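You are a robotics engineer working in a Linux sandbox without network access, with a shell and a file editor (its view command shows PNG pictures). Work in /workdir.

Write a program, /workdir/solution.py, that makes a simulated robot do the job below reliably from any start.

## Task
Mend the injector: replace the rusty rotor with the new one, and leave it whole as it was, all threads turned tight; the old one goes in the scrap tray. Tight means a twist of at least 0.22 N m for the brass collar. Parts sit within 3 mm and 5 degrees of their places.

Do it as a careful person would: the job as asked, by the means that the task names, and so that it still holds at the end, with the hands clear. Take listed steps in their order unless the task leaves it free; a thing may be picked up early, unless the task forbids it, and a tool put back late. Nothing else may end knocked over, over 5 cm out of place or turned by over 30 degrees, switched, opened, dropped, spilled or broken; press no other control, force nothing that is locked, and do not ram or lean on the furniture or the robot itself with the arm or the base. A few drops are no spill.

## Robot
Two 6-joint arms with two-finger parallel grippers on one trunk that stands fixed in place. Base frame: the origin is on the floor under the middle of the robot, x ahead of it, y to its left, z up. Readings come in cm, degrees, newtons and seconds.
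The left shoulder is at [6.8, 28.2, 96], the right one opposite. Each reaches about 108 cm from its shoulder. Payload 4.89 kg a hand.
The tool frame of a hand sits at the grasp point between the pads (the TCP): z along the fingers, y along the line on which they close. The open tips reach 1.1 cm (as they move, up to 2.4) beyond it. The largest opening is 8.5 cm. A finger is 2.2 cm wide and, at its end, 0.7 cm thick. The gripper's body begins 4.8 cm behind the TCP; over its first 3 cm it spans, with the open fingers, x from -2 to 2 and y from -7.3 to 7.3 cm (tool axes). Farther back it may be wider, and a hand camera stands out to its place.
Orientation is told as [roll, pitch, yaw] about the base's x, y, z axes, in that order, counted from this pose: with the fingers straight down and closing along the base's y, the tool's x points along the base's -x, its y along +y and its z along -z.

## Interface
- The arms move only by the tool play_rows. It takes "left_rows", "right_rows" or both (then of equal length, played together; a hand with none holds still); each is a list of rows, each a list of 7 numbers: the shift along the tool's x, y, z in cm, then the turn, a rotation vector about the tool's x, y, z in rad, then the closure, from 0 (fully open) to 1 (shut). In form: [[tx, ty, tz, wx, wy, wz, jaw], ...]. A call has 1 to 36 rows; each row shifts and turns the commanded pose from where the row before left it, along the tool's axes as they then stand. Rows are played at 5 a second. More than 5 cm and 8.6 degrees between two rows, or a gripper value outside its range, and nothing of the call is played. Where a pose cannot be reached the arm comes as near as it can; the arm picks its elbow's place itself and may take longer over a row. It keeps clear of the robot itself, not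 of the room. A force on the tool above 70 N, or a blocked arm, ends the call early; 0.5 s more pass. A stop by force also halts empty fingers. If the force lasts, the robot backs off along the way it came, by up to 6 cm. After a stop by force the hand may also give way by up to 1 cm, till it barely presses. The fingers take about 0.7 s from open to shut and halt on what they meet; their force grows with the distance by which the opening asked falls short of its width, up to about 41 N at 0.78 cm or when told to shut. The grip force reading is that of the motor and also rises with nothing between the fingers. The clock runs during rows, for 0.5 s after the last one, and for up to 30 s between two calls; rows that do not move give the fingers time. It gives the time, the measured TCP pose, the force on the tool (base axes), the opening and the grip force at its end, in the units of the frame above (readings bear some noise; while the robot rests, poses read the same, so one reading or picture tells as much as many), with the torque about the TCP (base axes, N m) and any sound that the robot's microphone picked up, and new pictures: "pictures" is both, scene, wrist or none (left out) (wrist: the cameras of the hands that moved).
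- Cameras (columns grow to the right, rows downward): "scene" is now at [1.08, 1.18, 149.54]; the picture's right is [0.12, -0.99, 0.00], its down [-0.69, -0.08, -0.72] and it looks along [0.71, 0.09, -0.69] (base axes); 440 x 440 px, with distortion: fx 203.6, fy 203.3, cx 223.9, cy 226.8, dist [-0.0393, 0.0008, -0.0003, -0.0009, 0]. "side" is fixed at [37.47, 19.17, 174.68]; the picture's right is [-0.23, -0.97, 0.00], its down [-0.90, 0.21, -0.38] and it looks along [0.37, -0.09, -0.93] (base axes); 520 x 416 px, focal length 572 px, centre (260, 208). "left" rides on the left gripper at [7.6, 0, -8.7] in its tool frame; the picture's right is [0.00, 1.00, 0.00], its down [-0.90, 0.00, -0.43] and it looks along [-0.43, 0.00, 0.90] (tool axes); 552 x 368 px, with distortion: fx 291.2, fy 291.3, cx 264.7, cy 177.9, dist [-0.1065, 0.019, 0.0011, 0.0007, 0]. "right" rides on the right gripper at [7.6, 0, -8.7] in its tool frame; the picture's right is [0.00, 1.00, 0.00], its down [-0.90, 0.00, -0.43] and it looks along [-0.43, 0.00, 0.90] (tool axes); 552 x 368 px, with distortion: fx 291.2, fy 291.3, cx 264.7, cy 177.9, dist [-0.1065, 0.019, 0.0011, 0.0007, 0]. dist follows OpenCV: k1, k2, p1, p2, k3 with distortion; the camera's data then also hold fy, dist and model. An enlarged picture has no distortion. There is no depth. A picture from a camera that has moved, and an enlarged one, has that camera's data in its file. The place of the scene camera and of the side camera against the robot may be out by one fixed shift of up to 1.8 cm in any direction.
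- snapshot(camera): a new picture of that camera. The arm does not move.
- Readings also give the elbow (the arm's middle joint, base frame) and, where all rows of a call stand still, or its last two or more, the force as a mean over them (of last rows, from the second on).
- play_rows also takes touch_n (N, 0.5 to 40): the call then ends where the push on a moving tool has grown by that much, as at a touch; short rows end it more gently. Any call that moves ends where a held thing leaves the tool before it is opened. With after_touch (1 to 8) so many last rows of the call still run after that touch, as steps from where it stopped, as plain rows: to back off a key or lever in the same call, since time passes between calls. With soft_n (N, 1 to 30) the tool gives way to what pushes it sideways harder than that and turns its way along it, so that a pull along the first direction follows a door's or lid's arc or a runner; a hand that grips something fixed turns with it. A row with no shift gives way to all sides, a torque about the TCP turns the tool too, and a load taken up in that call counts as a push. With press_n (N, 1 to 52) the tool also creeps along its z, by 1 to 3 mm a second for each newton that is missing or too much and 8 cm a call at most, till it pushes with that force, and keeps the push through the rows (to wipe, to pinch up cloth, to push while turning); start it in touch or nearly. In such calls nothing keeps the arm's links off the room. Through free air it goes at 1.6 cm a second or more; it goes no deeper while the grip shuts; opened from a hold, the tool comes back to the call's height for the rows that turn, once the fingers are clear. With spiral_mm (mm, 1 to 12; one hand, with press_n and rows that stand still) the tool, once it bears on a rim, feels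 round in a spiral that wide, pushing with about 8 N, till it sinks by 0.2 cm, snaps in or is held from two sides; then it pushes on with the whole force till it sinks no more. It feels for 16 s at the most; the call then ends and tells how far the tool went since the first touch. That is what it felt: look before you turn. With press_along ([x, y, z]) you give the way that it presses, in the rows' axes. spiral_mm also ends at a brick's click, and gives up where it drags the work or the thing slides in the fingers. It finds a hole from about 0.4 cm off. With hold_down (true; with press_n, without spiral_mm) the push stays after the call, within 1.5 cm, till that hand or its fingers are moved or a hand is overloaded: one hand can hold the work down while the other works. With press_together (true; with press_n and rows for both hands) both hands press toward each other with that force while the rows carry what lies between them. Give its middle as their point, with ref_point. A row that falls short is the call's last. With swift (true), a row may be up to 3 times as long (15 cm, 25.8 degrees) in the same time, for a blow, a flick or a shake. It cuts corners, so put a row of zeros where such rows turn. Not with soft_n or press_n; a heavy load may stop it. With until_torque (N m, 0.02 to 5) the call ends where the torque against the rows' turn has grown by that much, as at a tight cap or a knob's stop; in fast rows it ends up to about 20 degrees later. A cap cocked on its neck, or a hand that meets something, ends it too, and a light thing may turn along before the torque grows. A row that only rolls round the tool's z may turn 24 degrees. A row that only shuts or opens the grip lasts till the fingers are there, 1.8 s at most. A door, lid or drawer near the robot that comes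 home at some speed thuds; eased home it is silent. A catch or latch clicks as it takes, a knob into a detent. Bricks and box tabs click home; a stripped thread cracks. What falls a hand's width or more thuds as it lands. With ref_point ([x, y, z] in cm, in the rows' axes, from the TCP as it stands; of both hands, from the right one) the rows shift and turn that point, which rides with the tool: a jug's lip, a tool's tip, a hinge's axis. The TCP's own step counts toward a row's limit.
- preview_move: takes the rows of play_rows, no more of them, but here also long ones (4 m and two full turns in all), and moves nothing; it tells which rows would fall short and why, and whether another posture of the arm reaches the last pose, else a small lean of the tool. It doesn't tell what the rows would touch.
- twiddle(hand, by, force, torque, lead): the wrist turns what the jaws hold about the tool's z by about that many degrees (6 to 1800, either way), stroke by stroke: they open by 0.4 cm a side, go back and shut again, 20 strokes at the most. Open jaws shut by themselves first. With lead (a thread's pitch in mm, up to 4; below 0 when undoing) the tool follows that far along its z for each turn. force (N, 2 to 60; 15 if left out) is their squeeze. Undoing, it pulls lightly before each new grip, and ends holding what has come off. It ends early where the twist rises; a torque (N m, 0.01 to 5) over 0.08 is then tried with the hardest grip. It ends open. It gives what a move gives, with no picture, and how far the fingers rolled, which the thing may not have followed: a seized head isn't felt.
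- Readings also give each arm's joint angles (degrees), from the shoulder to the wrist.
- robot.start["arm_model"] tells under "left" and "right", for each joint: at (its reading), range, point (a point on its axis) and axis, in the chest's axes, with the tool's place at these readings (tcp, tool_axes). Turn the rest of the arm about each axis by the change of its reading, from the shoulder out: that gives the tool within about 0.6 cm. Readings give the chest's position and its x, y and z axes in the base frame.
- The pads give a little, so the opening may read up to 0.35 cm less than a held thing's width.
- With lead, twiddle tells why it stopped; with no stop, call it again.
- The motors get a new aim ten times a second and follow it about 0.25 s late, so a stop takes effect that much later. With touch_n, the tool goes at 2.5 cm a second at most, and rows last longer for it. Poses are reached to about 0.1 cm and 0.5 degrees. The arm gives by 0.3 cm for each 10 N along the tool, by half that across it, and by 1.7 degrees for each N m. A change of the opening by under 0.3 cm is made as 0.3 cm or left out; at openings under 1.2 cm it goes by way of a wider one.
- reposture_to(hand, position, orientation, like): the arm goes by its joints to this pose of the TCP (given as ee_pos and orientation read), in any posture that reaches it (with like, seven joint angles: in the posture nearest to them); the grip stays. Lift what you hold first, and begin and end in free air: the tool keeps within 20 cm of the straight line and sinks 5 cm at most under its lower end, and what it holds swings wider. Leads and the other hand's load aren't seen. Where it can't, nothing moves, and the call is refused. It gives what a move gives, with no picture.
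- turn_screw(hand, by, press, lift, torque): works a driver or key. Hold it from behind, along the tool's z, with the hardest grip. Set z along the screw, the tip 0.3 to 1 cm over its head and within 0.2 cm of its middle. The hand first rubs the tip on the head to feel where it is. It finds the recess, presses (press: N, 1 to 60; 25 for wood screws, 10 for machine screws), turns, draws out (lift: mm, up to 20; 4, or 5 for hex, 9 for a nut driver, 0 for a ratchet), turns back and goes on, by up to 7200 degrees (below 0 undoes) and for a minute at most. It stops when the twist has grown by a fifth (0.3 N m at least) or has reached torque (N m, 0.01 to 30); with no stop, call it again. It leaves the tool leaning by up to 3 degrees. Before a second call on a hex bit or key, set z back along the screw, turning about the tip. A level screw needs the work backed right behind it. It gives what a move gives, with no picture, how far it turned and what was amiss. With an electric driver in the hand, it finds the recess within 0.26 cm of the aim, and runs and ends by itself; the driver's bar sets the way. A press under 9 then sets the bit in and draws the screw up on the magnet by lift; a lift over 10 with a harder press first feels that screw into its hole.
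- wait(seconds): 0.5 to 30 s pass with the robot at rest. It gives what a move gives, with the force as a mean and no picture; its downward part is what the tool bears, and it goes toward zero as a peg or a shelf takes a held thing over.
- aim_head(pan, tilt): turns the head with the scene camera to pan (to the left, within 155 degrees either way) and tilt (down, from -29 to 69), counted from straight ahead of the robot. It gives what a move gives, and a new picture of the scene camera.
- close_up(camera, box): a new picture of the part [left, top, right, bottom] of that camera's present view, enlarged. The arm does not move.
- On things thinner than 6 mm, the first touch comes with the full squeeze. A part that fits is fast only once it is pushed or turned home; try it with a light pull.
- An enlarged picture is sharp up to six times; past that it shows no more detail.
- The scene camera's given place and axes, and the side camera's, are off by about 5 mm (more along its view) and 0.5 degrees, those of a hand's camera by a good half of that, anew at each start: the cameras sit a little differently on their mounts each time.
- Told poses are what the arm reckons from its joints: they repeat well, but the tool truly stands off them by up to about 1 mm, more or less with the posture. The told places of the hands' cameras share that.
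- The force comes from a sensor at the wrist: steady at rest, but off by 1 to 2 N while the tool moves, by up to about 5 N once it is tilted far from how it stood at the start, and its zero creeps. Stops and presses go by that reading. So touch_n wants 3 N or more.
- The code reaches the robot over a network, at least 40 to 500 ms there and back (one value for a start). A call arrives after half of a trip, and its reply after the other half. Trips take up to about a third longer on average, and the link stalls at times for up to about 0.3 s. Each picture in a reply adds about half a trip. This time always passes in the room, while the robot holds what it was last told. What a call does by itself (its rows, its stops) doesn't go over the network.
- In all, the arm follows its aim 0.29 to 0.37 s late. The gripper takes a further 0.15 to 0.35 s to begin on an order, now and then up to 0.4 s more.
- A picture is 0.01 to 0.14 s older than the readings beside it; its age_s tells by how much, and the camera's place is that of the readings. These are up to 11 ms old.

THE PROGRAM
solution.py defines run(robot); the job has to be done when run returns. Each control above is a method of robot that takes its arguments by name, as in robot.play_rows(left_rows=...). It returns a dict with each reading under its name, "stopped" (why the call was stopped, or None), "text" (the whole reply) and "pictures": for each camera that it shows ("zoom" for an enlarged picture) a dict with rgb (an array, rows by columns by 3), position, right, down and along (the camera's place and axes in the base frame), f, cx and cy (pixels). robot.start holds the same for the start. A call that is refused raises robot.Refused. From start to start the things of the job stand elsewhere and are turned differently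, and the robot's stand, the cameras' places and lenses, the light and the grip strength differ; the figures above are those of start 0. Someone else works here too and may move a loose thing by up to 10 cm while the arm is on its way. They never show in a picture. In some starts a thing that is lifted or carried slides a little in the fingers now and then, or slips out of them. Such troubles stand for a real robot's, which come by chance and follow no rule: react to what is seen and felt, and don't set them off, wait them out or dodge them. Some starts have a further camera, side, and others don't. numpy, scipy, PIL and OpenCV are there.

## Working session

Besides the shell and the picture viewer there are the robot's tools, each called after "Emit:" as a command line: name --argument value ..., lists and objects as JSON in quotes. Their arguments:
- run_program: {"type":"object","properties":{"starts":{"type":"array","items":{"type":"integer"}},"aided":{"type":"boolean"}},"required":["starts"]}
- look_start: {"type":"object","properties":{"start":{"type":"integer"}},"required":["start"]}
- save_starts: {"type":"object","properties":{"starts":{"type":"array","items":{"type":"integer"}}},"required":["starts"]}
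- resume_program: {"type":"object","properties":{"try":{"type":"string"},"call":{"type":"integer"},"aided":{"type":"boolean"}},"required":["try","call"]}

Start 0 reads:
clock: 0.0
left_ee_pos: [56.6, 31.47, 112.41]
left_orientation: [0.0, 0.0, 0.0]
left_force: [0.1, 0.0, 0.1]
left_ft_torque: [-0.01, 0.01, 0.01]
left_width: 8.51
left_grasp_force: 0.1
left_joint angles: [-3.3, 1.0, 0.0, 91.8, 92.8, 90.0, -3.3]
left_elbow: [6.82, 41.29, 138.51]
right_ee_pos: [53.03, -18.0, 111.62]
right_orientation: [-0.2, 0.0, 0.1]
right_force: [0.0, 0.0, 0.3]
right_ft_torque: [0.01, 0.0, -0.01]
right_width: 8.51
right_grasp_force: 0.0
right_joint angles: [12.4, 2.7, 0.0, 91.1, 93.8, 90.2, 12.3]
right_elbow: [7.81, -40.9, 138.48]
chest position: [-0.0, 0.0, 96.0]
chest axes: [[1.0, -0.0002, 0.0], [0.0002, 1.0, 0.0], [0.0, 0.0, 1.0]]
head pan, tilt: [7.0, 44.0]
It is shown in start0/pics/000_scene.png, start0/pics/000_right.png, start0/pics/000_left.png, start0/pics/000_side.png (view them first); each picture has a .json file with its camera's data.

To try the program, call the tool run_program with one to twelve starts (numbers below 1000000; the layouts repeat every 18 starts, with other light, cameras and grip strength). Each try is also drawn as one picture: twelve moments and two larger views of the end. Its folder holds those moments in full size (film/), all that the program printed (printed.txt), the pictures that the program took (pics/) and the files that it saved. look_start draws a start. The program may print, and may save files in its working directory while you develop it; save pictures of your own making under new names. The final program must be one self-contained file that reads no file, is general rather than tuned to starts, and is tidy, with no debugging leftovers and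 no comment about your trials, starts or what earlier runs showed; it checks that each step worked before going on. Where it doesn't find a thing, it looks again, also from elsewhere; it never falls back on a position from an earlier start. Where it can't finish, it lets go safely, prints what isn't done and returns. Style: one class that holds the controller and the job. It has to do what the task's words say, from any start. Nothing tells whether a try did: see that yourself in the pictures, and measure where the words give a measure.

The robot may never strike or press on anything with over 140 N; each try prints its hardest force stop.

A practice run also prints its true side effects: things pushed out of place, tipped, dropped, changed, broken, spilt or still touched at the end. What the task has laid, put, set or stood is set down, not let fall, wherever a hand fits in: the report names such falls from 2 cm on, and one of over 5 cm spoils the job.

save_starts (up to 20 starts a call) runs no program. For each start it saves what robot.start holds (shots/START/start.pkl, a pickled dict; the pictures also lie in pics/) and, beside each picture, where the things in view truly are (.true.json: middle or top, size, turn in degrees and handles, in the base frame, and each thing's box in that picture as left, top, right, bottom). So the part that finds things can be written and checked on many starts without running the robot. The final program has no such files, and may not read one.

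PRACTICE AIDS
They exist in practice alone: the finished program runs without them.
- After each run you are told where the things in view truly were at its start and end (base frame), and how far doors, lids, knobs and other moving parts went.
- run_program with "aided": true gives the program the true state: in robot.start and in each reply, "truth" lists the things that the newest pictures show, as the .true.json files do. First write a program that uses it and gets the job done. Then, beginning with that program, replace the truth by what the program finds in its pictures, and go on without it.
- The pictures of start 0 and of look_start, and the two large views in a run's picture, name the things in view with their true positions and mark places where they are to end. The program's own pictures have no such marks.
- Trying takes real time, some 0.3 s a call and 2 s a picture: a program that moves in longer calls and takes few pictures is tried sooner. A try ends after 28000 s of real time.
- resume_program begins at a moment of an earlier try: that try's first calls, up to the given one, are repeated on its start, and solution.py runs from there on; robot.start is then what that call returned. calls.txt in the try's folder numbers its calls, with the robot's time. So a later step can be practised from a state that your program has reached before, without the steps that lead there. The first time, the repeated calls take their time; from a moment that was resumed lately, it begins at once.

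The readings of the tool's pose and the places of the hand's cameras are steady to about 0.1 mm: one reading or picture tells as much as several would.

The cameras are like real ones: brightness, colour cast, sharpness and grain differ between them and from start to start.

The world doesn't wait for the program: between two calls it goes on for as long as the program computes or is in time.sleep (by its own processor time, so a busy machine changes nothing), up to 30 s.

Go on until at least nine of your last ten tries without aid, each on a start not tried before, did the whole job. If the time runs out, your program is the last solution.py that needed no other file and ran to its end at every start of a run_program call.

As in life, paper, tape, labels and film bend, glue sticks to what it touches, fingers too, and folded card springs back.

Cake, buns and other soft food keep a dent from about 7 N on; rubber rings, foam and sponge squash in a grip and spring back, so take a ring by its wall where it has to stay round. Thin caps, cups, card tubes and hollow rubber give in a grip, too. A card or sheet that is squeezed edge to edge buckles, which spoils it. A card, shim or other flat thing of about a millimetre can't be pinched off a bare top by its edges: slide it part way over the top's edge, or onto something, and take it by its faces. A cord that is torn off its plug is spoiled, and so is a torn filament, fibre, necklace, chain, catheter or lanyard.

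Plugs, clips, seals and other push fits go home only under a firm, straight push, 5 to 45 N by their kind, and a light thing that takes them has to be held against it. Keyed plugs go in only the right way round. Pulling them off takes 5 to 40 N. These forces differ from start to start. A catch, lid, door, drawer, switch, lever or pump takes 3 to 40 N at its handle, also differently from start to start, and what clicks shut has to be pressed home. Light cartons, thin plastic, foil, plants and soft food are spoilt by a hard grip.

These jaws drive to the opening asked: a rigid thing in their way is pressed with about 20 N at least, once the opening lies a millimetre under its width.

```bash
cd /workdir; ls -laR . | head -50; cat start0/pics/*.json; nproc; free -g; python3 -V; pip list 2>/dev/null
```

```text
.:
total 16
drwxr-xr-x  4 agent agent 4096 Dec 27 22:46 .
drwxr-xr-x 22 root  root  4096 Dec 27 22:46 ..
drwxr-xr-x  2 agent agent 4096 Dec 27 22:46 pics
drwxr-xr-x  3 agent agent 4096 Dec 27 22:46 start0

./pics:
total 8
drwxr-xr-x 2 agent agent 4096 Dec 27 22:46 .
drwxr-xr-x 4 agent agent 4096 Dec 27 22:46 ..

./start0:
total 12
drwxr-xr-x 3 agent agent 4096 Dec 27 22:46 .
drwxr-xr-x 4 agent agent 4096 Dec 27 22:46 ..
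drwxr-xr-x 2 agent agent 4096 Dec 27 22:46 pics

./start0/pics:
total 1100
drwxr-xr-x 2 agent agent   4096 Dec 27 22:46 .
drwxr-xr-x 3 agent agent   4096 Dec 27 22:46 ..
-rw-r--r-- 1 agent agent    268 Jan  1  1970 000_left.json
-rw-r--r-- 1 agent agent 282601 Jan  1  1970 000_left.png
-rw-r--r-- 1 agent agent    272 Jan  1  1970 000_right.json
-rw-r--r-- 1 agent agent 260700 Jan  1  1970 000_right.png
-rw-r--r-- 1 agent agent    272 Jan  1  1970 000_scene.json
-rw-r--r-- 1 agent agent 259305 Jan  1  1970 000_scene.png
-rw-r--r-- 1 agent agent    194 Jan  1  1970 000_side.json
-rw-r--r-- 1 agent agent 293619 Jan  1  1970 000_side.png
{"position": [48.91, 31.43, 121.04], "right": [0.0004, 1.0, 0.0015], "down": [0.902, -0.0011, 0.4315], "along": [0.4315, 0.0012, -0.902], "f": 291.2, "cx": 264.7, "cy": 177.9, "fy": 291.3, "dist": [-0.1065, 0.019, 0.0011, 0.0007, 0], "model": "radial", "age_s": 0.054}{"position": [45.47, -18.03, 120.28], "right": [-0.0019, 1.0, -0.001], "down": [0.9021, 0.0021, 0.4314], "along": [0.4314, -0.0001, -0.9021], "f": 291.2, "cx": 264.7, "cy": 177.9, "fy": 291.3, "dist": [-0.1065, 0.019, 0.0011, 0.0007, 0], "model": "radial", "age_s": 0.034}{"position": [1.08, 1.18, 149.54], "right": [0.1209, -0.9927, 0.0], "down": [-0.6899, -0.084, -0.7191], "along": [0.7138, 0.0869, -0.695], "f": 203.6, "cx": 223.9, "cy": 226.8, "fy": 203.3, "dist": [-0.0393, 0.0008, -0.0003, -0.0009, 0], "model": "radial", "age_s": 0.031}{"position": [37.47, 19.17, 174.68], "right": [-0.2321, -0.9727, 0.0], "down": [-0.901, 0.215, -0.3769], "along": [0.3666, -0.0875, -0.9263], "f": 571.5, "cx": 260.0, "cy": 208.0, "age_s": 0.11}2
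               total        used        free      shared  buff/cache   available
Mem:               3           0           3           0           0           3
Swap:              0           0           0
Python 3.13.15
```

View /workdir/start0/pics/000_scene.png

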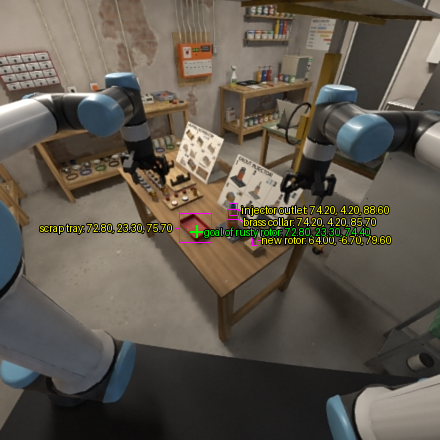

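View /workdir/start0/pics/000_right.png

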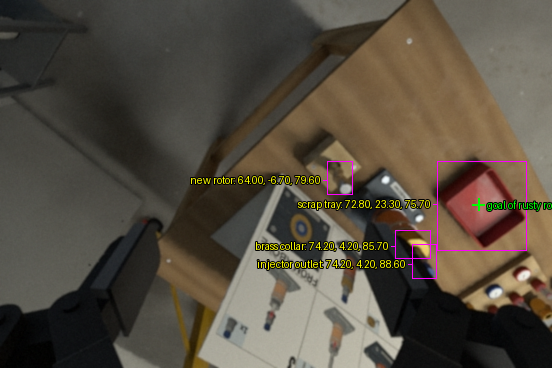

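View /workdir/start0/pics/000_left.png

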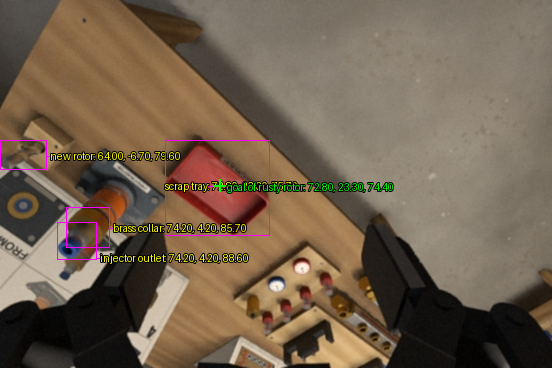

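View /workdir/start0/pics/000_side.png

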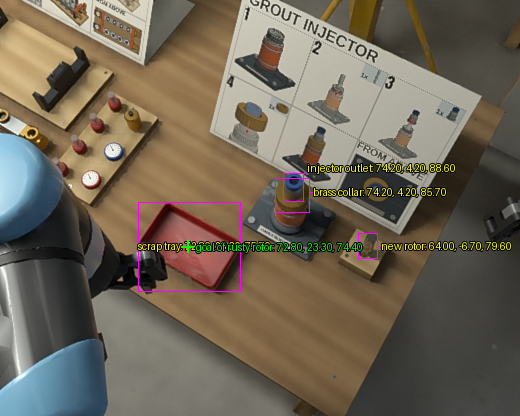

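Emit:
save_starts --starts '[0,1,2,3,4,5,6,7,8,9,10,11,12,13,14,15,16,17]'

```text
shots/0: start.pkl, pics/000_scene.true.json, pics/000_right.true.json, pics/000_left.true.json, pics/000_side.true.json
shots/1: start.pkl, pics/000_scene.true.json, pics/000_right.true.json, pics/000_left.true.json, pics/000_side.true.json
shots/2: start.pkl, pics/000_scene.true.json, pics/000_right.true.json, pics/000_left.true.json, pics/000_side.true.json
shots/3: start.pkl, pics/000_scene.true.json, pics/000_right.true.json, pics/000_left.true.json, pics/000_side.true.json
shots/4: start.pkl, pics/000_scene.true.json, pics/000_right.true.json, pics/000_left.true.json, pics/000_side.true.json
shots/5: start.pkl, pics/000_scene.true.json, pics/000_right.true.json, pics/000_left.true.json, pics/000_side.true.json
shots/6: start.pkl, pics/000_scene.true.json, pics/000_right.true.json, pics/000_left.true.json, pics/000_side.true.json
shots/7: start.pkl, pics/000_scene.true.json, pics/000_right.true.json, pics/000_left.true.json, pics/000_side.true.json
shots/8: start.pkl, pics/000_scene.true.json, pics/000_right.true.json, pics/000_left.true.json, pics/000_side.true.json
shots/9: start.pkl, pics/000_scene.true.json, pics/000_right.true.json, pics/000_left.true.json, pics/000_side.true.json
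shots/10: start.pkl, pics/000_scene.true.json, pics/000_right.true.json, pics/000_left.true.json, pics/000_side.true.json
shots/11: start.pkl, pics/000_scene.true.json, pics/000_right.true.json, pics/000_left.true.json, pics/000_side.true.json
shots/12: start.pkl, pics/000_scene.true.json, pics/000_right.true.json, pics/000_left.true.json, pics/000_side.true.json
shots/13: start.pkl, pics/000_scene.true.json, pics/000_right.true.json, pics/000_left.true.json, pics/000_side.true.json
shots/14: start.pkl, pics/000_scene.true.json, pics/000_right.true.json, pics/000_left.true.json, pics/000_side.true.json
shots/15: start.pkl, pics/000_scene.true.json, pics/000_right.true.json, pics/000_left.true.json, pics/000_side.true.json
shots/16: start.pkl, pics/000_scene.true.json, pics/000_right.true.json, pics/000_left.true.json, pics/000_side.true.json
shots/17: start.pkl, pics/000_scene.true.json, pics/000_right.true.json, pics/000_left.true.json, pics/000_side.true.json
```

```bash
cd /workdir; ls shots/0 shots/0/pics; for f in shots/0/pics/*.true.json; do echo $f; cat $f; echo; done; python3 -c "
import pickle
d=pickle.load(open('shots/0/start.pkl','rb'))
for k,v in d.items():
    if k=='pictures':
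        for c,p in v.items(): print(c,{a:(b if a!='rgb' else b.shape) for a,b in p.items()})
    else: print(k,repr(v))
"
```

```text
shots/0:
pics
start.pkl

shots/0/pics:
000_left.json
000_left.png
000_left.true.json
000_right.json
000_right.png
000_right.true.json
000_scene.json
000_scene.png
000_scene.true.json
000_side.json
000_side.png
000_side.true.json
shots/0/pics/000_left.true.json
{"time_s": 0.0, "things": [{"name": "new rotor", "centre": [64.0, -6.7, 79.6], "size": [2.1, 2.1, 11.2], "yaw": -135.0, "tilt": 0, "foot_top_z": [74.0, 85.2], "box": [0, 140, 46, 169]}, {"name": "injector outlet", "centre": [74.2, 4.2, 88.6], "size": [3.9, 3.8, 5.6], "yaw": -135.0, "tilt": 0, "foot_top_z": [85.8, 91.4], "box": [57, 222, 96, 259]}, {"name": "brass collar", "centre": [74.2, 4.2, 85.7], "size": [5.6, 5.5, 2.2], "yaw": -135.0, "tilt": 0, "foot_top_z": [84.6, 86.8], "box": [66, 207, 109, 247]}, {"name": "worm scrap", "top": [72.8, 23.3, 74.4], "size": [15.4, 9.4], "yaw": -133.0}, {"name": "scrap tray", "centre": [72.8, 23.3, 75.7], "size": [16.0, 10.0, 3.5], "yaw": -133.0, "tilt": 0, "foot_top_z": [74.0, 77.5], "box": [165, 140, 269, 235]}]}
shots/0/pics/000_right.true.json
{"time_s": 0.0, "things": [{"name": "new rotor", "centre": [64.0, -6.7, 79.6], "size": [2.1, 2.1, 11.2], "yaw": -135.0, "tilt": 0, "foot_top_z": [74.0, 85.2], "box": [327, 161, 352, 194]}, {"name": "injector outlet", "centre": [74.2, 4.2, 88.6], "size": [3.9, 3.8, 5.6], "yaw": -135.0, "tilt": 0, "foot_top_z": [85.8, 91.4], "box": [412, 244, 436, 278]}, {"name": "brass collar", "centre": [74.2, 4.2, 85.7], "size": [5.6, 5.5, 2.2], "yaw": -135.0, "tilt": 0, "foot_top_z": [84.6, 86.8], "box": [395, 230, 430, 258]}, {"name": "worm scrap", "top": [72.8, 23.3, 74.4], "size": [15.4, 9.4], "yaw": -133.0}, {"name":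 "scrap tray", "centre": [72.8, 23.3, 75.7], "size": [16.0, 10.0, 3.5], "yaw": -133.0, "tilt": 0, "foot_top_z": [74.0, 77.5], "box": [437, 161, 526, 250]}]}
shots/0/pics/000_scene.true.json
{"time_s": 0.0, "things": [{"name": "new rotor", "centre": [64.0, -6.7, 79.6], "size": [2.1, 2.1, 11.2], "yaw": -135.0, "tilt": 0, "foot_top_z": [74.0, 85.2], "box": [252, 230, 257, 245]}, {"name": "injector outlet", "centre": [74.2, 4.2, 88.6], "size": [3.9, 3.8, 5.6], "yaw": -135.0, "tilt": 0, "foot_top_z": [85.8, 91.4], "box": [229, 203, 237, 215]}, {"name": "brass collar", "centre": [74.2, 4.2, 85.7], "size": [5.6, 5.5, 2.2], "yaw": -135.0, "tilt": 0, "foot_top_z": [84.6, 86.8], "box": [227, 209, 239, 219]}, {"name": "worm scrap", "top": [72.8, 23.3, 74.4], "size": [15.4, 9.4], "yaw": -133.0}, {"name": "scrap tray", "centre": [72.8, 23.3, 75.7], "size": [16.0, 10.0, 3.5], "yaw": -133.0, "tilt": 0, "foot_top_z": [74.0, 77.5], "box": [179, 213, 211, 242]}]}
shots/0/pics/000_side.true.json
{"time_s": 0.0, "things": [{"name": "new rotor", "centre": [64.0, -6.7, 79.6], "size": [2.1, 2.1, 11.2], "yaw": -135.0, "tilt": 0, "foot_top_z": [74.0, 85.2], "box": [358, 233, 377, 258]}, {"name": "injector outlet", "centre": [74.2, 4.2, 88.6], "size": [3.9, 3.8, 5.6], "yaw": -135.0, "tilt": 0, "foot_top_z": [85.8, 91.4], "box": [283, 173, 303, 201]}, {"name": "brass collar", "centre": [74.2, 4.2, 85.7], "size": [5.6, 5.5, 2.2], "yaw": -135.0, "tilt": 0, "foot_top_z": [84.6, 86.8], "box": [275, 178, 309, 212]}, {"name": "worm scrap", "top": [72.8, 23.3, 74.4], "size": [15.4, 9.4], "yaw": -133.0}, {"name": "scrap tray", "centre": [72.8, 23.3, 75.7], "size": [16.0, 10.0, 3.5], "yaw": -133.0, "tilt": 0, "foot_top_z": [74.0, 77.5], "box": [138, 202, 240, 291]}]}
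stopped None
text 'clock: 0.0\nleft_ee_pos: [56.6, 31.47, 112.41]\nleft_orientation: [0.0, 0.0, 0.0]\nleft_force: [0.1, 0.0, 0.1]\nleft_ft_torque: [-0.01, 0.01, 0.01]\nleft_width: 8.51\nleft_grasp_force: 0.1\nleft_joint angles: [-3.3, 1.0, 0.0, 91.8, 92.8, 90.0, -3.3]\nleft_elbow: [6.82, 41.29, 138.51]\nright_ee_pos: [53.03, -18.0, 111.62]\nright_orientation: [-0.2, 0.0, 0.1]\nright_force: [0.0, 0.0, 0.3]\nright_ft_torque: [0.01, 0.0, -0.01]\nright_width: 8.51\nright_grasp_force: 0.0\nright_joint angles: [12.4, 2.7, 0.0, 91.1, 93.8, 90.2, 12.3]\nright_elbow: [7.81, -40.9, 138.48]\nchest position: [-0.0, 0.0, 96.0]\nchest axes: [[1.0, -0.0002, 0.0], [0.0002, 1.0, 0.0], [0.0, 0.0, 1.0]]\nhead pan, tilt: [7.0, 44.0]'
clock 0.0
left_ee_pos [56.6, 31.47, 112.41]
left_orientation [0.0, 0.0, 0.0]
left_force [0.1, 0.0, 0.1]
left_ft_torque [-0.01, 0.01, 0.01]
left_width 8.51
left_grasp_force 0.1
left_joint angles [-3.3, 1.0, 0.0, 91.8, 92.8, 90.0, -3.3]
left_elbow [6.82, 41.29, 138.51]
right_ee_pos [53.03, -18.0, 111.62]
right_orientation [-0.2, 0.0, 0.1]
right_force [0.0, 0.0, 0.3]
right_ft_torque [0.01, 0.0, -0.01]
right_width 8.51
right_grasp_force 0.0
right_joint angles [12.4, 2.7, 0.0, 91.1, 93.8, 90.2, 12.3]
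right_elbow [7.81, -40.9, 138.48]
chest position [-0.0, 0.0, 96.0]
chest axes [[1.0, -0.0002, 0.0], [0.0002, 1.0, 0.0], [0.0, 0.0, 1.0]]
head pan, tilt [7.0, 44.0]
scene {'position': array([  1.08,   1.18, 149.54]), 'right': array([ 0.1209, -0.9927,  0.    ]), 'down': array([-0.6899, -0.084 , -0.7191]), 'along': array([ 0.7138,  0.0869, -0.695 ]), 'f': 203.6, 'cx': 223.9, 'cy': 226.8, 'fy': 203.3, 'dist': array([-0.0393,  0.0008, -0.0003, -0.0009,  0.    ]), 'model': 'radial', 'age_s': 0.031, 'rgb': (440, 440, 3)}
right {'position': array([ 45.47, -18.03, 120.28]), 'right': array([-0.0019,  1.    , -0.001 ]), 'down': array([0.9021, 0.0021, 0.4314]), 'along': array([ 4.314e-01, -1.000e-04, -9.021e-01]), 'f': 291.2, 'cx': 264.7, 'cy': 177.9, 'fy': 291.3, 'dist': array([-0.1065,  0.019 ,  0.0011,  0.0007,  0.    ]), 'model': 'radial', 'age_s': 0.034, 'rgb': (368, 552, 3)}
left {'position': array([ 48.91,  31.43, 121.04]), 'right': array([4.0e-04, 1.0e+00, 1.5e-03]), 'down': array([ 0.902 , -0.0011,  0.4315]), 'along': array([ 0.4315,  0.0012, -0.902 ]), 'f': 291.2, 'cx': 264.7, 'cy': 177.9, 'fy': 291.3, 'dist': array([-0.1065,  0.019 ,  0.0011,  0.0007,  0.    ]), 'model': 'radial', 'age_s': 0.054, 'rgb': (368, 552, 3)}
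side {'position': array([ 37.47,  19.17, 174.68]), 'right': array([-0.2321, -0.9727,  0.    ]), 'down': array([-0.901 ,  0.215 , -0.3769]), 'along': array([ 0.3666, -0.0875, -0.9263]), 'f': 571.5, 'cx': 260.0, 'cy': 208.0, 'age_s': 0.11, 'rgb': (416, 520, 3)}
arm_model {'left': {'at': [-3.31, 0.99, 0.01, 91.76, 92.77, 89.98, -3.31], 'range': [[-170.0, 170.0], [-95.0, 112.0], [0.0, 0.0], [2.0, 164.0], [-66.0, 273.0], [-170.0, 170.0], [-175.0, 175.0]], 'point': [[6.0, 42.0, 0.0], [6.8, 28.22, 0.0], [6.8, 28.22, 0.0], [6.77, 41.34, 42.49], [45.86, 43.6, 40.61], [46.6, 30.93, 40.61], [56.58, 31.5, 30.61]], 'axis': [[0.0, 0.0, -1.0], [-0.0578, 0.9983, 0.0], [0.0, 0.0, 0.0], [-0.0578, 0.9983, 0.0], [0.0578, -0.9983, 0.0], [0.9983, 0.0578, 0.0004], [-0.0004, 0.0004, 1.0]], 'slides': [False, False, False, False, False, False, False], 'tcp': [56.59, 31.49, 16.41], 'tool_axes': [[-1.0, -0.0001, -0.0004], [-0.0001, 1.0, -0.0004], [0.0004, -0.0004, -1.0]]}, 'right': {'at': [12.43, 2.7, 0.0, 91.14, 93.81, 90.16, 12.32], 'range': [[-170.0, 170.0], [-95.0, 112.0], [0.0, 0.0], [2.0, 164.0], [-66.0, 273.0], [-170.0, 170.0], [-175.0, 175.0]], 'point': [[6.0, -42.0, 0.0], [3.03, -28.52, 0.0], [3.03, -28.52, 0.0], [7.8, -40.89, 42.45], [46.0, -32.47, 39.83], [43.27, -20.06, 39.83], [53.03, -17.94, 29.82]], 'axis': [[0.0, 0.0, 1.0], [-0.2153, 0.9766, 0.0], [0.0, 0.0, 0.0], [-0.2153, 0.9766, 0.0], [0.2153, -0.9766, 0.0], [-0.9766, -0.2153, 0.0005], [0.0001, -0.0028, -1.0]], 'slides': [False, False, False, False, False, False, False], 'tcp': [53.03, -17.98, 15.62], 'tool_axes': [[-1.0, -0.0019, -0.0001], [-0.0019, 1.0, -0.0028], [0.0001, -0.0028, -1.0]]}}
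```

```bash
cd /workdir; python3 -c "
import pickle,json,glob
for s in range(18):
    d=pickle.load(open(f'shots/{s}/start.pkl','rb'))
    th={}
    for f in glob.glob(f'shots/{s}/pics/*.true.json'):
        for t in json.load(open(f))['things']: th[t['name']]=t
    print(s, list(d['pictures']), d['left_ee_pos'], d['right_ee_pos'], d['head pan, tilt'], d['chest position'])
    for n,t in th.items(): print('    ',n,{k:v for k,v in t.items() if k not in('name','box')})
"
python3 -c "
from PIL import Image
import glob
W=Image.new('RGB',(440*4,440*2))
for j in range(2):
  for i in range(8):
    W.paste(Image.open(f'/workdir/shots/{j*8+i}/pics/000_scene.png'),((i%4)*440,(i//4)*440))
  W.save(f'/tmp/m{j}.png')
im=Image.open('/workdir/shots/0/pics/000_side.png').crop((200,0,500,300)).resize((1200,1200),Image.BICUBIC); im.save('/tmp/z.png')
"
```

```text
0 ['scene', 'right', 'left', 'side'] [56.6, 31.47, 112.41] [53.03, -18.0, 111.62] [7.0, 44.0] [-0.0, 0.0, 96.0]
     new rotor {'centre': [64.0, -6.7, 79.6], 'size': [2.1, 2.1, 11.2], 'yaw': -135.0, 'tilt': 0, 'foot_top_z': [74.0, 85.2]}
     injector outlet {'centre': [74.2, 4.2, 88.6], 'size': [3.9, 3.8, 5.6], 'yaw': -135.0, 'tilt': 0, 'foot_top_z': [85.8, 91.4]}
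     brass collar {'centre': [74.2, 4.2, 85.7], 'size': [5.6, 5.5, 2.2], 'yaw': -135.0, 'tilt': 0, 'foot_top_z': [84.6, 86.8]}
     worm scrap {'top': [72.8, 23.3, 74.4], 'size': [15.4, 9.4], 'yaw': -133.0}
     scrap tray {'centre': [72.8, 23.3, 75.7], 'size': [16.0, 10.0, 3.5], 'yaw': -133.0, 'tilt': 0, 'foot_top_z': [74.0, 77.5]}
1 ['scene', 'right', 'left', 'side'] [50.46, 24.42, 114.35] [51.69, -21.89, 116.71] [15.3, 56.0] [-0.01, 0.01, 96.01]
     new rotor {'centre': [64.0, -13.8, 79.6], 'size': [2.1, 2.1, 11.2], 'yaw': -135.0, 'tilt': 0, 'foot_top_z': [74.0, 85.2]}
     injector outlet {'centre': [74.2, -2.8, 88.6], 'size': [3.9, 3.8, 5.6], 'yaw': -135.0, 'tilt': 0, 'foot_top_z': [85.8, 91.4]}
     brass collar {'centre': [74.2, -2.8, 85.7], 'size': [5.6, 5.5, 2.2], 'yaw': -135.0, 'tilt': 0, 'foot_top_z': [84.6, 86.8]}
     worm scrap {'top': [72.8, 16.2, 74.4], 'size': [15.4, 9.4], 'yaw': -133.0}
2 ['scene', 'right', 'left', 'side'] [46.06, 11.18, 116.89] [53.79, -48.97, 114.58] [-3.5, 48.1] [-0.01, -0.01, 96.0]
     new rotor {'centre': [67.5, -31.5, 79.6], 'size': [2.1, 2.1, 11.2], 'yaw': -135.0, 'tilt': 0, 'foot_top_z': [74.0, 85.2]}
     injector outlet {'centre': [77.8, -20.5, 88.6], 'size': [3.9, 3.8, 5.6], 'yaw': -135.0, 'tilt': 0, 'foot_top_z': [85.8, 91.4]}
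     brass collar {'centre': [77.8, -20.5, 85.7], 'size': [5.6, 5.5, 2.2], 'yaw': -135.0, 'tilt': 0, 'foot_top_z': [84.6, 86.8]}
     worm scrap {'top': [76.4, -1.4, 74.4], 'size': [15.4, 9.4], 'yaw': -133.0}
3 ['scene', 'right', 'left', 'side'] [52.87, 18.6, 113.45] [48.44, -28.11, 115.17] [1.1, 48.0] [-0.02, 0.02, 96.0]
     new rotor {'centre': [71.1, -20.9, 79.6], 'size': [2.1, 2.1, 11.2], 'yaw': -135.0, 'tilt': 0, 'foot_top_z': [74.0, 85.2]}
     injector outlet {'centre': [81.3, -9.9, 88.6], 'size': [3.9, 3.8, 5.6], 'yaw': -135.0, 'tilt': 0, 'foot_top_z': [85.8, 91.4]}
     brass collar {'centre': [81.3, -9.9, 85.7], 'size': [5.6, 5.5, 2.2], 'yaw': -135.0, 'tilt': 0, 'foot_top_z': [84.6, 86.8]}
     worm scrap {'top': [79.9, 9.2, 74.4], 'size': [15.4, 9.4], 'yaw': -133.0}
4 ['scene', 'right', 'left', 'side'] [56.56, 19.4, 113.11] [51.89, -31.4, 118.99] [0.2, 31.2] [-0.0, 0.0, 96.0]
     new rotor {'centre': [71.1, -20.9, 79.6], 'size': [2.1, 2.1, 11.2], 'yaw': -135.0, 'tilt': 0, 'foot_top_z': [74.0, 85.2]}
     injector outlet {'centre': [81.3, -9.9, 88.6], 'size': [3.9, 3.8, 5.6], 'yaw': -135.0, 'tilt': 0, 'foot_top_z': [85.8, 91.4]}
     brass collar {'centre': [81.3, -9.9, 85.7], 'size': [5.6, 5.5, 2.2], 'yaw': -135.0, 'tilt': 0, 'foot_top_z': [84.6, 86.8]}
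     worm scrap {'top': [79.9, 9.2, 74.4], 'size': [15.4, 9.4], 'yaw': -133.0}
5 ['scene', 'right', 'left', 'side'] [53.41, 17.11, 118.13] [51.28, -22.62, 114.03] [-7.1, 48.5] [0.0, -0.0, 96.01]
     new rotor {'centre': [53.4, -17.3, 79.6], 'size': [2.1, 2.1, 11.2], 'yaw': -135.0, 'tilt': 0, 'foot_top_z': [74.0, 85.2]}
     injector outlet {'centre': [63.6, -6.4, 88.6], 'size': [3.9, 3.8, 5.6], 'yaw': -135.0, 'tilt': 0, 'foot_top_z': [85.8, 91.4]}
     brass collar {'centre': [63.6, -6.4, 85.7], 'size': [5.6, 5.5, 2.2], 'yaw': -135.0, 'tilt': 0, 'foot_top_z': [84.6, 86.8]}
     worm scrap {'top': [62.2, 12.7, 74.4], 'size': [15.4, 9.4], 'yaw': -133.0}
     injector leaflet {'centre': [80.6, -22.0, 87.3], 'size': [42.0, 19.3, 26.5], 'yaw': -129.0, 'tilt': 0, 'foot_top_z': [74.0, 100.5]}
     scrap tray {'centre': [62.2, 12.7, 75.7], 'size': [16.0, 10.0, 3.5], 'yaw': -133.0, 'tilt': 0, 'foot_top_z': [74.0, 77.5]}
6 ['scene', 'right', 'left', 'side'] [45.51, 13.24, 119.19] [53.24, -17.59, 117.6] [1.6, 38.6] [0.01, -0.01, 96.01]
     new rotor {'centre': [56.9, -13.8, 79.6], 'size': [2.1, 2.1, 11.2], 'yaw': -135.0, 'tilt': 0, 'foot_top_z': [74.0, 85.2]}
     injector outlet {'centre': [67.2, -2.8, 88.6], 'size': [3.9, 3.8, 5.6], 'yaw': -135.0, 'tilt': 0, 'foot_top_z': [85.8, 91.4]}
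     brass collar {'centre': [67.2, -2.8, 85.7], 'size': [5.6, 5.5, 2.2], 'yaw': -135.0, 'tilt': 0, 'foot_top_z': [84.6, 86.8]}
     worm scrap {'top': [65.8, 16.2, 74.4], 'size': [15.4, 9.4], 'yaw': -133.0}
7 ['scene', 'right', 'left', 'side'] [58.0, 19.51, 111.96] [52.34, -20.35, 110.52] [0.5, 46.8] [0.01, 0.0, 96.0]
     new rotor {'centre': [64.0, -13.8, 79.6], 'size': [2.1, 2.1, 11.2], 'yaw': -135.0, 'tilt': 0, 'foot_top_z': [74.0, 85.2]}
     injector outlet {'centre': [74.2, -2.8, 88.6], 'size': [3.9, 3.8, 5.6], 'yaw': -135.0, 'tilt': 0, 'foot_top_z': [85.8, 91.4]}
     brass collar {'centre': [74.2, -2.8, 85.7], 'size': [5.6, 5.5, 2.2], 'yaw': -135.0, 'tilt': 0, 'foot_top_z': [84.6, 86.8]}
     worm scrap {'top': [72.8, 16.2, 74.4], 'size': [15.4, 9.4], 'yaw': -133.0}
     scrap tray {'centre': [72.8, 16.2, 75.7], 'size': [16.0, 10.0, 3.5], 'yaw': -133.0, 'tilt': 0, 'foot_top_z': [74.0, 77.5]}
8 ['scene', 'right', 'left', 'side'] [53.75, 15.93, 113.79] [56.46, -20.92, 111.23] [8.1, 33.7] [-0.01, -0.0, 95.99]
     new rotor {'centre': [71.1, -13.8, 79.6], 'size': [2.1, 2.1, 11.2], 'yaw': -135.0, 'tilt': 0, 'foot_top_z': [74.0, 85.2]}
     injector outlet {'centre': [81.3, -2.8, 88.6], 'size': [3.9, 3.8, 5.6], 'yaw': -135.0, 'tilt': 0, 'foot_top_z': [85.8, 91.4]}
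     brass collar {'centre': [81.3, -2.8, 85.7], 'size': [5.6, 5.5, 2.2], 'yaw': -135.0, 'tilt': 0, 'foot_top_z': [84.6, 86.8]}
     worm scrap {'top': [79.9, 16.2, 74.4], 'size': [15.4, 9.4], 'yaw': -133.0}
9 ['scene', 'right', 'left', 'side'] [46.04, 11.28, 117.69] [49.91, -25.38, 117.71] [-4.1, 43.1] [0.02, -0.0, 96.0]
     new rotor {'centre': [71.1, -20.9, 79.6], 'size': [2.1, 2.1, 11.2], 'yaw': -135.0, 'tilt': 0, 'foot_top_z': [74.0, 85.2]}
     injector outlet {'centre': [81.3, -9.9, 88.6], 'size': [3.9, 3.8, 5.6], 'yaw': -135.0, 'tilt': 0, 'foot_top_z': [85.8, 91.4]}
     brass collar {'centre': [81.3, -9.9, 85.7], 'size': [5.6, 5.5, 2.2], 'yaw': -135.0, 'tilt': 0, 'foot_top_z': [84.6, 86.8]}
     worm scrap {'top': [79.9, 9.2, 74.4], 'size': [15.4, 9.4], 'yaw': -133.0}
10 ['scene', 'right', 'left', 'side'] [59.37, 12.12, 108.91] [58.9, -41.21, 117.96] [-9.7, 34.0] [0.01, -0.0, 95.99]
     new rotor {'centre': [67.5, -24.4, 79.6], 'size': [2.1, 2.1, 11.2], 'yaw': -135.0, 'tilt': 0, 'foot_top_z': [74.0, 85.2]}
     injector outlet {'centre': [77.8, -13.4, 88.6], 'size': [3.9, 3.8, 5.6], 'yaw': -135.0, 'tilt': 0, 'foot_top_z': [85.8, 91.4]}
     brass collar {'centre': [77.8, -13.4, 85.7], 'size': [5.6, 5.5, 2.2], 'yaw': -135.0, 'tilt': 0, 'foot_top_z': [84.6, 86.8]}
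     worm scrap {'top': [76.4, 5.7, 74.4], 'size': [15.4, 9.4], 'yaw': -133.0}
     scrap tray {'centre': [76.4, 5.7, 75.7], 'size': [16.0, 10.0, 3.5], 'yaw': -133.0, 'tilt': 0, 'foot_top_z': [74.0, 77.5]}
11 ['scene', 'right', 'left', 'side'] [56.91, 19.65, 109.46] [62.38, -23.89, 109.45] [-1.1, 44.6] [-0.0, -0.01, 96.02]
     new rotor {'centre': [71.1, -13.8, 79.6], 'size': [2.1, 2.1, 11.2], 'yaw': -135.0, 'tilt': 0, 'foot_top_z': [74.0, 85.2]}
     injector outlet {'centre': [81.3, -2.8, 88.6], 'size': [3.9, 3.8, 5.6], 'yaw': -135.0, 'tilt': 0, 'foot_top_z': [85.8, 91.4]}
     brass collar {'centre': [81.3, -2.8, 85.7], 'size': [5.6, 5.5, 2.2], 'yaw': -135.0, 'tilt': 0, 'foot_top_z': [84.6, 86.8]}
     worm scrap {'top': [79.9, 16.2, 74.4], 'size': [15.4, 9.4], 'yaw': -133.0}
     scrap tray {'centre': [79.9, 16.2, 75.7], 'size': [16.0, 10.0, 3.5], 'yaw': -133.0, 'tilt': 0, 'foot_top_z': [74.0, 77.5]}
12 ['scene', 'right', 'left', 'side'] [66.75, 32.48, 109.58] [54.97, -26.22, 116.42] [3.0, 44.0] [0.0, -0.0, 96.0]
     new rotor {'centre': [71.1, -13.8, 79.6], 'size': [2.1, 2.1, 11.2], 'yaw': -135.0, 'tilt': 0, 'foot_top_z': [74.0, 85.2]}
     injector outlet {'centre': [81.3, -2.8, 88.6], 'size': [3.9, 3.8, 5.6], 'yaw': -135.0, 'tilt': 0, 'foot_top_z': [85.8, 91.4]}
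     brass collar {'centre': [81.3, -2.8, 85.7], 'size': [5.6, 5.5, 2.2], 'yaw': -135.0, 'tilt': 0, 'foot_top_z': [84.6, 86.8]}
     worm scrap {'top': [79.9, 16.2, 74.4], 'size': [15.4, 9.4], 'yaw': -133.0}
     scrap tray {'centre': [79.9, 16.2, 75.7], 'size': [16.0, 10.0, 3.5], 'yaw': -133.0, 'tilt': 0, 'foot_top_z': [74.0, 77.5]}
     red thermometer {'centre': [97.0, 31.9, 75.6], 'size': [3.6, 3.6, 2.8], 'yaw': -135.0, 'tilt': 0, 'foot_top_z': [74.2, 77.0]}
13 ['scene', 'right', 'left', 'side'] [59.36, 23.58, 115.21] [46.87, -30.72, 117.86] [-1.6, 44.8] [0.0, -0.01, 96.0]
     new rotor {'centre': [71.1, -20.9, 79.6], 'size': [2.1, 2.1, 11.2], 'yaw': -135.0, 'tilt': 0, 'foot_top_z': [74.0, 85.2]}
     injector outlet {'centre': [81.3, -9.9, 88.6], 'size': [3.9, 3.8, 5.6], 'yaw': -135.0, 'tilt': 0, 'foot_top_z': [85.8, 91.4]}
     brass collar {'centre': [81.3, -9.9, 85.7], 'size': [5.6, 5.5, 2.2], 'yaw': -135.0, 'tilt': 0, 'foot_top_z': [84.6, 86.8]}
     worm scrap {'top': [79.9, 9.2, 74.4], 'size': [15.4, 9.4], 'yaw': -133.0}
14 ['scene', 'right', 'left', 'side'] [46.75, 7.77, 119.68] [51.41, -40.6, 113.29] [-11.7, 41.9] [-0.0, -0.01, 96.0]
     new rotor {'centre': [60.5, -24.4, 79.6], 'size': [2.1, 2.1, 11.2], 'yaw': -135.0, 'tilt': 0, 'foot_top_z': [74.0, 85.2]}
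     injector outlet {'centre': [70.7, -13.5, 88.6], 'size': [3.9, 3.8, 5.6], 'yaw': -135.0, 'tilt': 0, 'foot_top_z': [85.8, 91.4]}
     brass collar {'centre': [70.7, -13.5, 85.7], 'size': [5.6, 5.5, 2.2], 'yaw': -135.0, 'tilt': 0, 'foot_top_z': [84.6, 86.8]}
     worm scrap {'top': [69.3, 5.6, 74.4], 'size': [15.4, 9.4], 'yaw': -133.0}
15 ['scene', 'right', 'left', 'side'] [51.23, 22.68, 119.85] [50.53, -24.33, 118.86] [-5.7, 41.1] [0.0, -0.01, 95.99]
     new rotor {'centre': [74.6, -17.3, 79.6], 'size': [2.1, 2.1, 11.2], 'yaw': -135.0, 'tilt': 0, 'foot_top_z': [74.0, 85.2]}
     injector outlet {'centre': [84.9, -6.4, 88.6], 'size': [3.9, 3.8, 5.6], 'yaw': -135.0, 'tilt': 0, 'foot_top_z': [85.8, 91.4]}
     brass collar {'centre': [84.9, -6.4, 85.7], 'size': [5.6, 5.5, 2.2], 'yaw': -135.0, 'tilt': 0, 'foot_top_z': [84.6, 86.8]}
     worm scrap {'top': [83.4, 12.7, 74.4], 'size': [15.4, 9.4], 'yaw': -133.0}
16 ['scene', 'right', 'left', 'side'] [47.01, 6.1, 116.49] [50.88, -31.76, 113.26] [-0.3, 41.0] [0.01, -0.01, 96.0]
     new rotor {'centre': [71.1, -27.9, 79.6], 'size': [2.1, 2.1, 11.2], 'yaw': -135.0, 'tilt': 0, 'foot_top_z': [74.0, 85.2]}
     injector outlet {'centre': [81.3, -17.0, 88.6], 'size': [3.9, 3.8, 5.6], 'yaw': -135.0, 'tilt': 0, 'foot_top_z': [85.8, 91.4]}
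     brass collar {'centre': [81.3, -17.0, 85.7], 'size': [5.6, 5.5, 2.2], 'yaw': -135.0, 'tilt': 0, 'foot_top_z': [84.6, 86.8]}
     worm scrap {'top': [79.9, 2.1, 74.4], 'size': [15.4, 9.4], 'yaw': -133.0}
17 ['scene', 'right', 'left', 'side'] [55.02, 10.92, 110.09] [62.23, -37.51, 110.0] [-2.1, 53.9] [-0.02, 0.02, 95.99]
     new rotor {'centre': [60.5, -24.4, 79.6], 'size': [2.1, 2.1, 11.2], 'yaw': -135.0, 'tilt': 0, 'foot_top_z': [74.0, 85.2]}
     injector outlet {'centre': [70.7, -13.4, 88.6], 'size': [3.9, 3.8, 5.6], 'yaw': -135.0, 'tilt': 0, 'foot_top_z': [85.8, 91.4]}
     brass collar {'centre': [70.7, -13.4, 85.7], 'size': [5.6, 5.5, 2.2], 'yaw': -135.0, 'tilt': 0, 'foot_top_z': [84.6, 86.8]}
     worm scrap {'top': [69.3, 5.7, 74.4], 'size': [15.4, 9.4], 'yaw': -133.0}
     scrap tray {'centre': [69.3, 5.7, 75.7], 'size': [16.0, 10.0, 3.5], 'yaw': -133.0, 'tilt': 0, 'foot_top_z': [74.0, 77.5]}
     injector leaflet {'centre': [85.3, -23.0, 87.3], 'size': [42.0, 19.3, 26.5], 'yaw': -133.0, 'tilt': 0, 'foot_top_z': [74.0, 100.5]}
```

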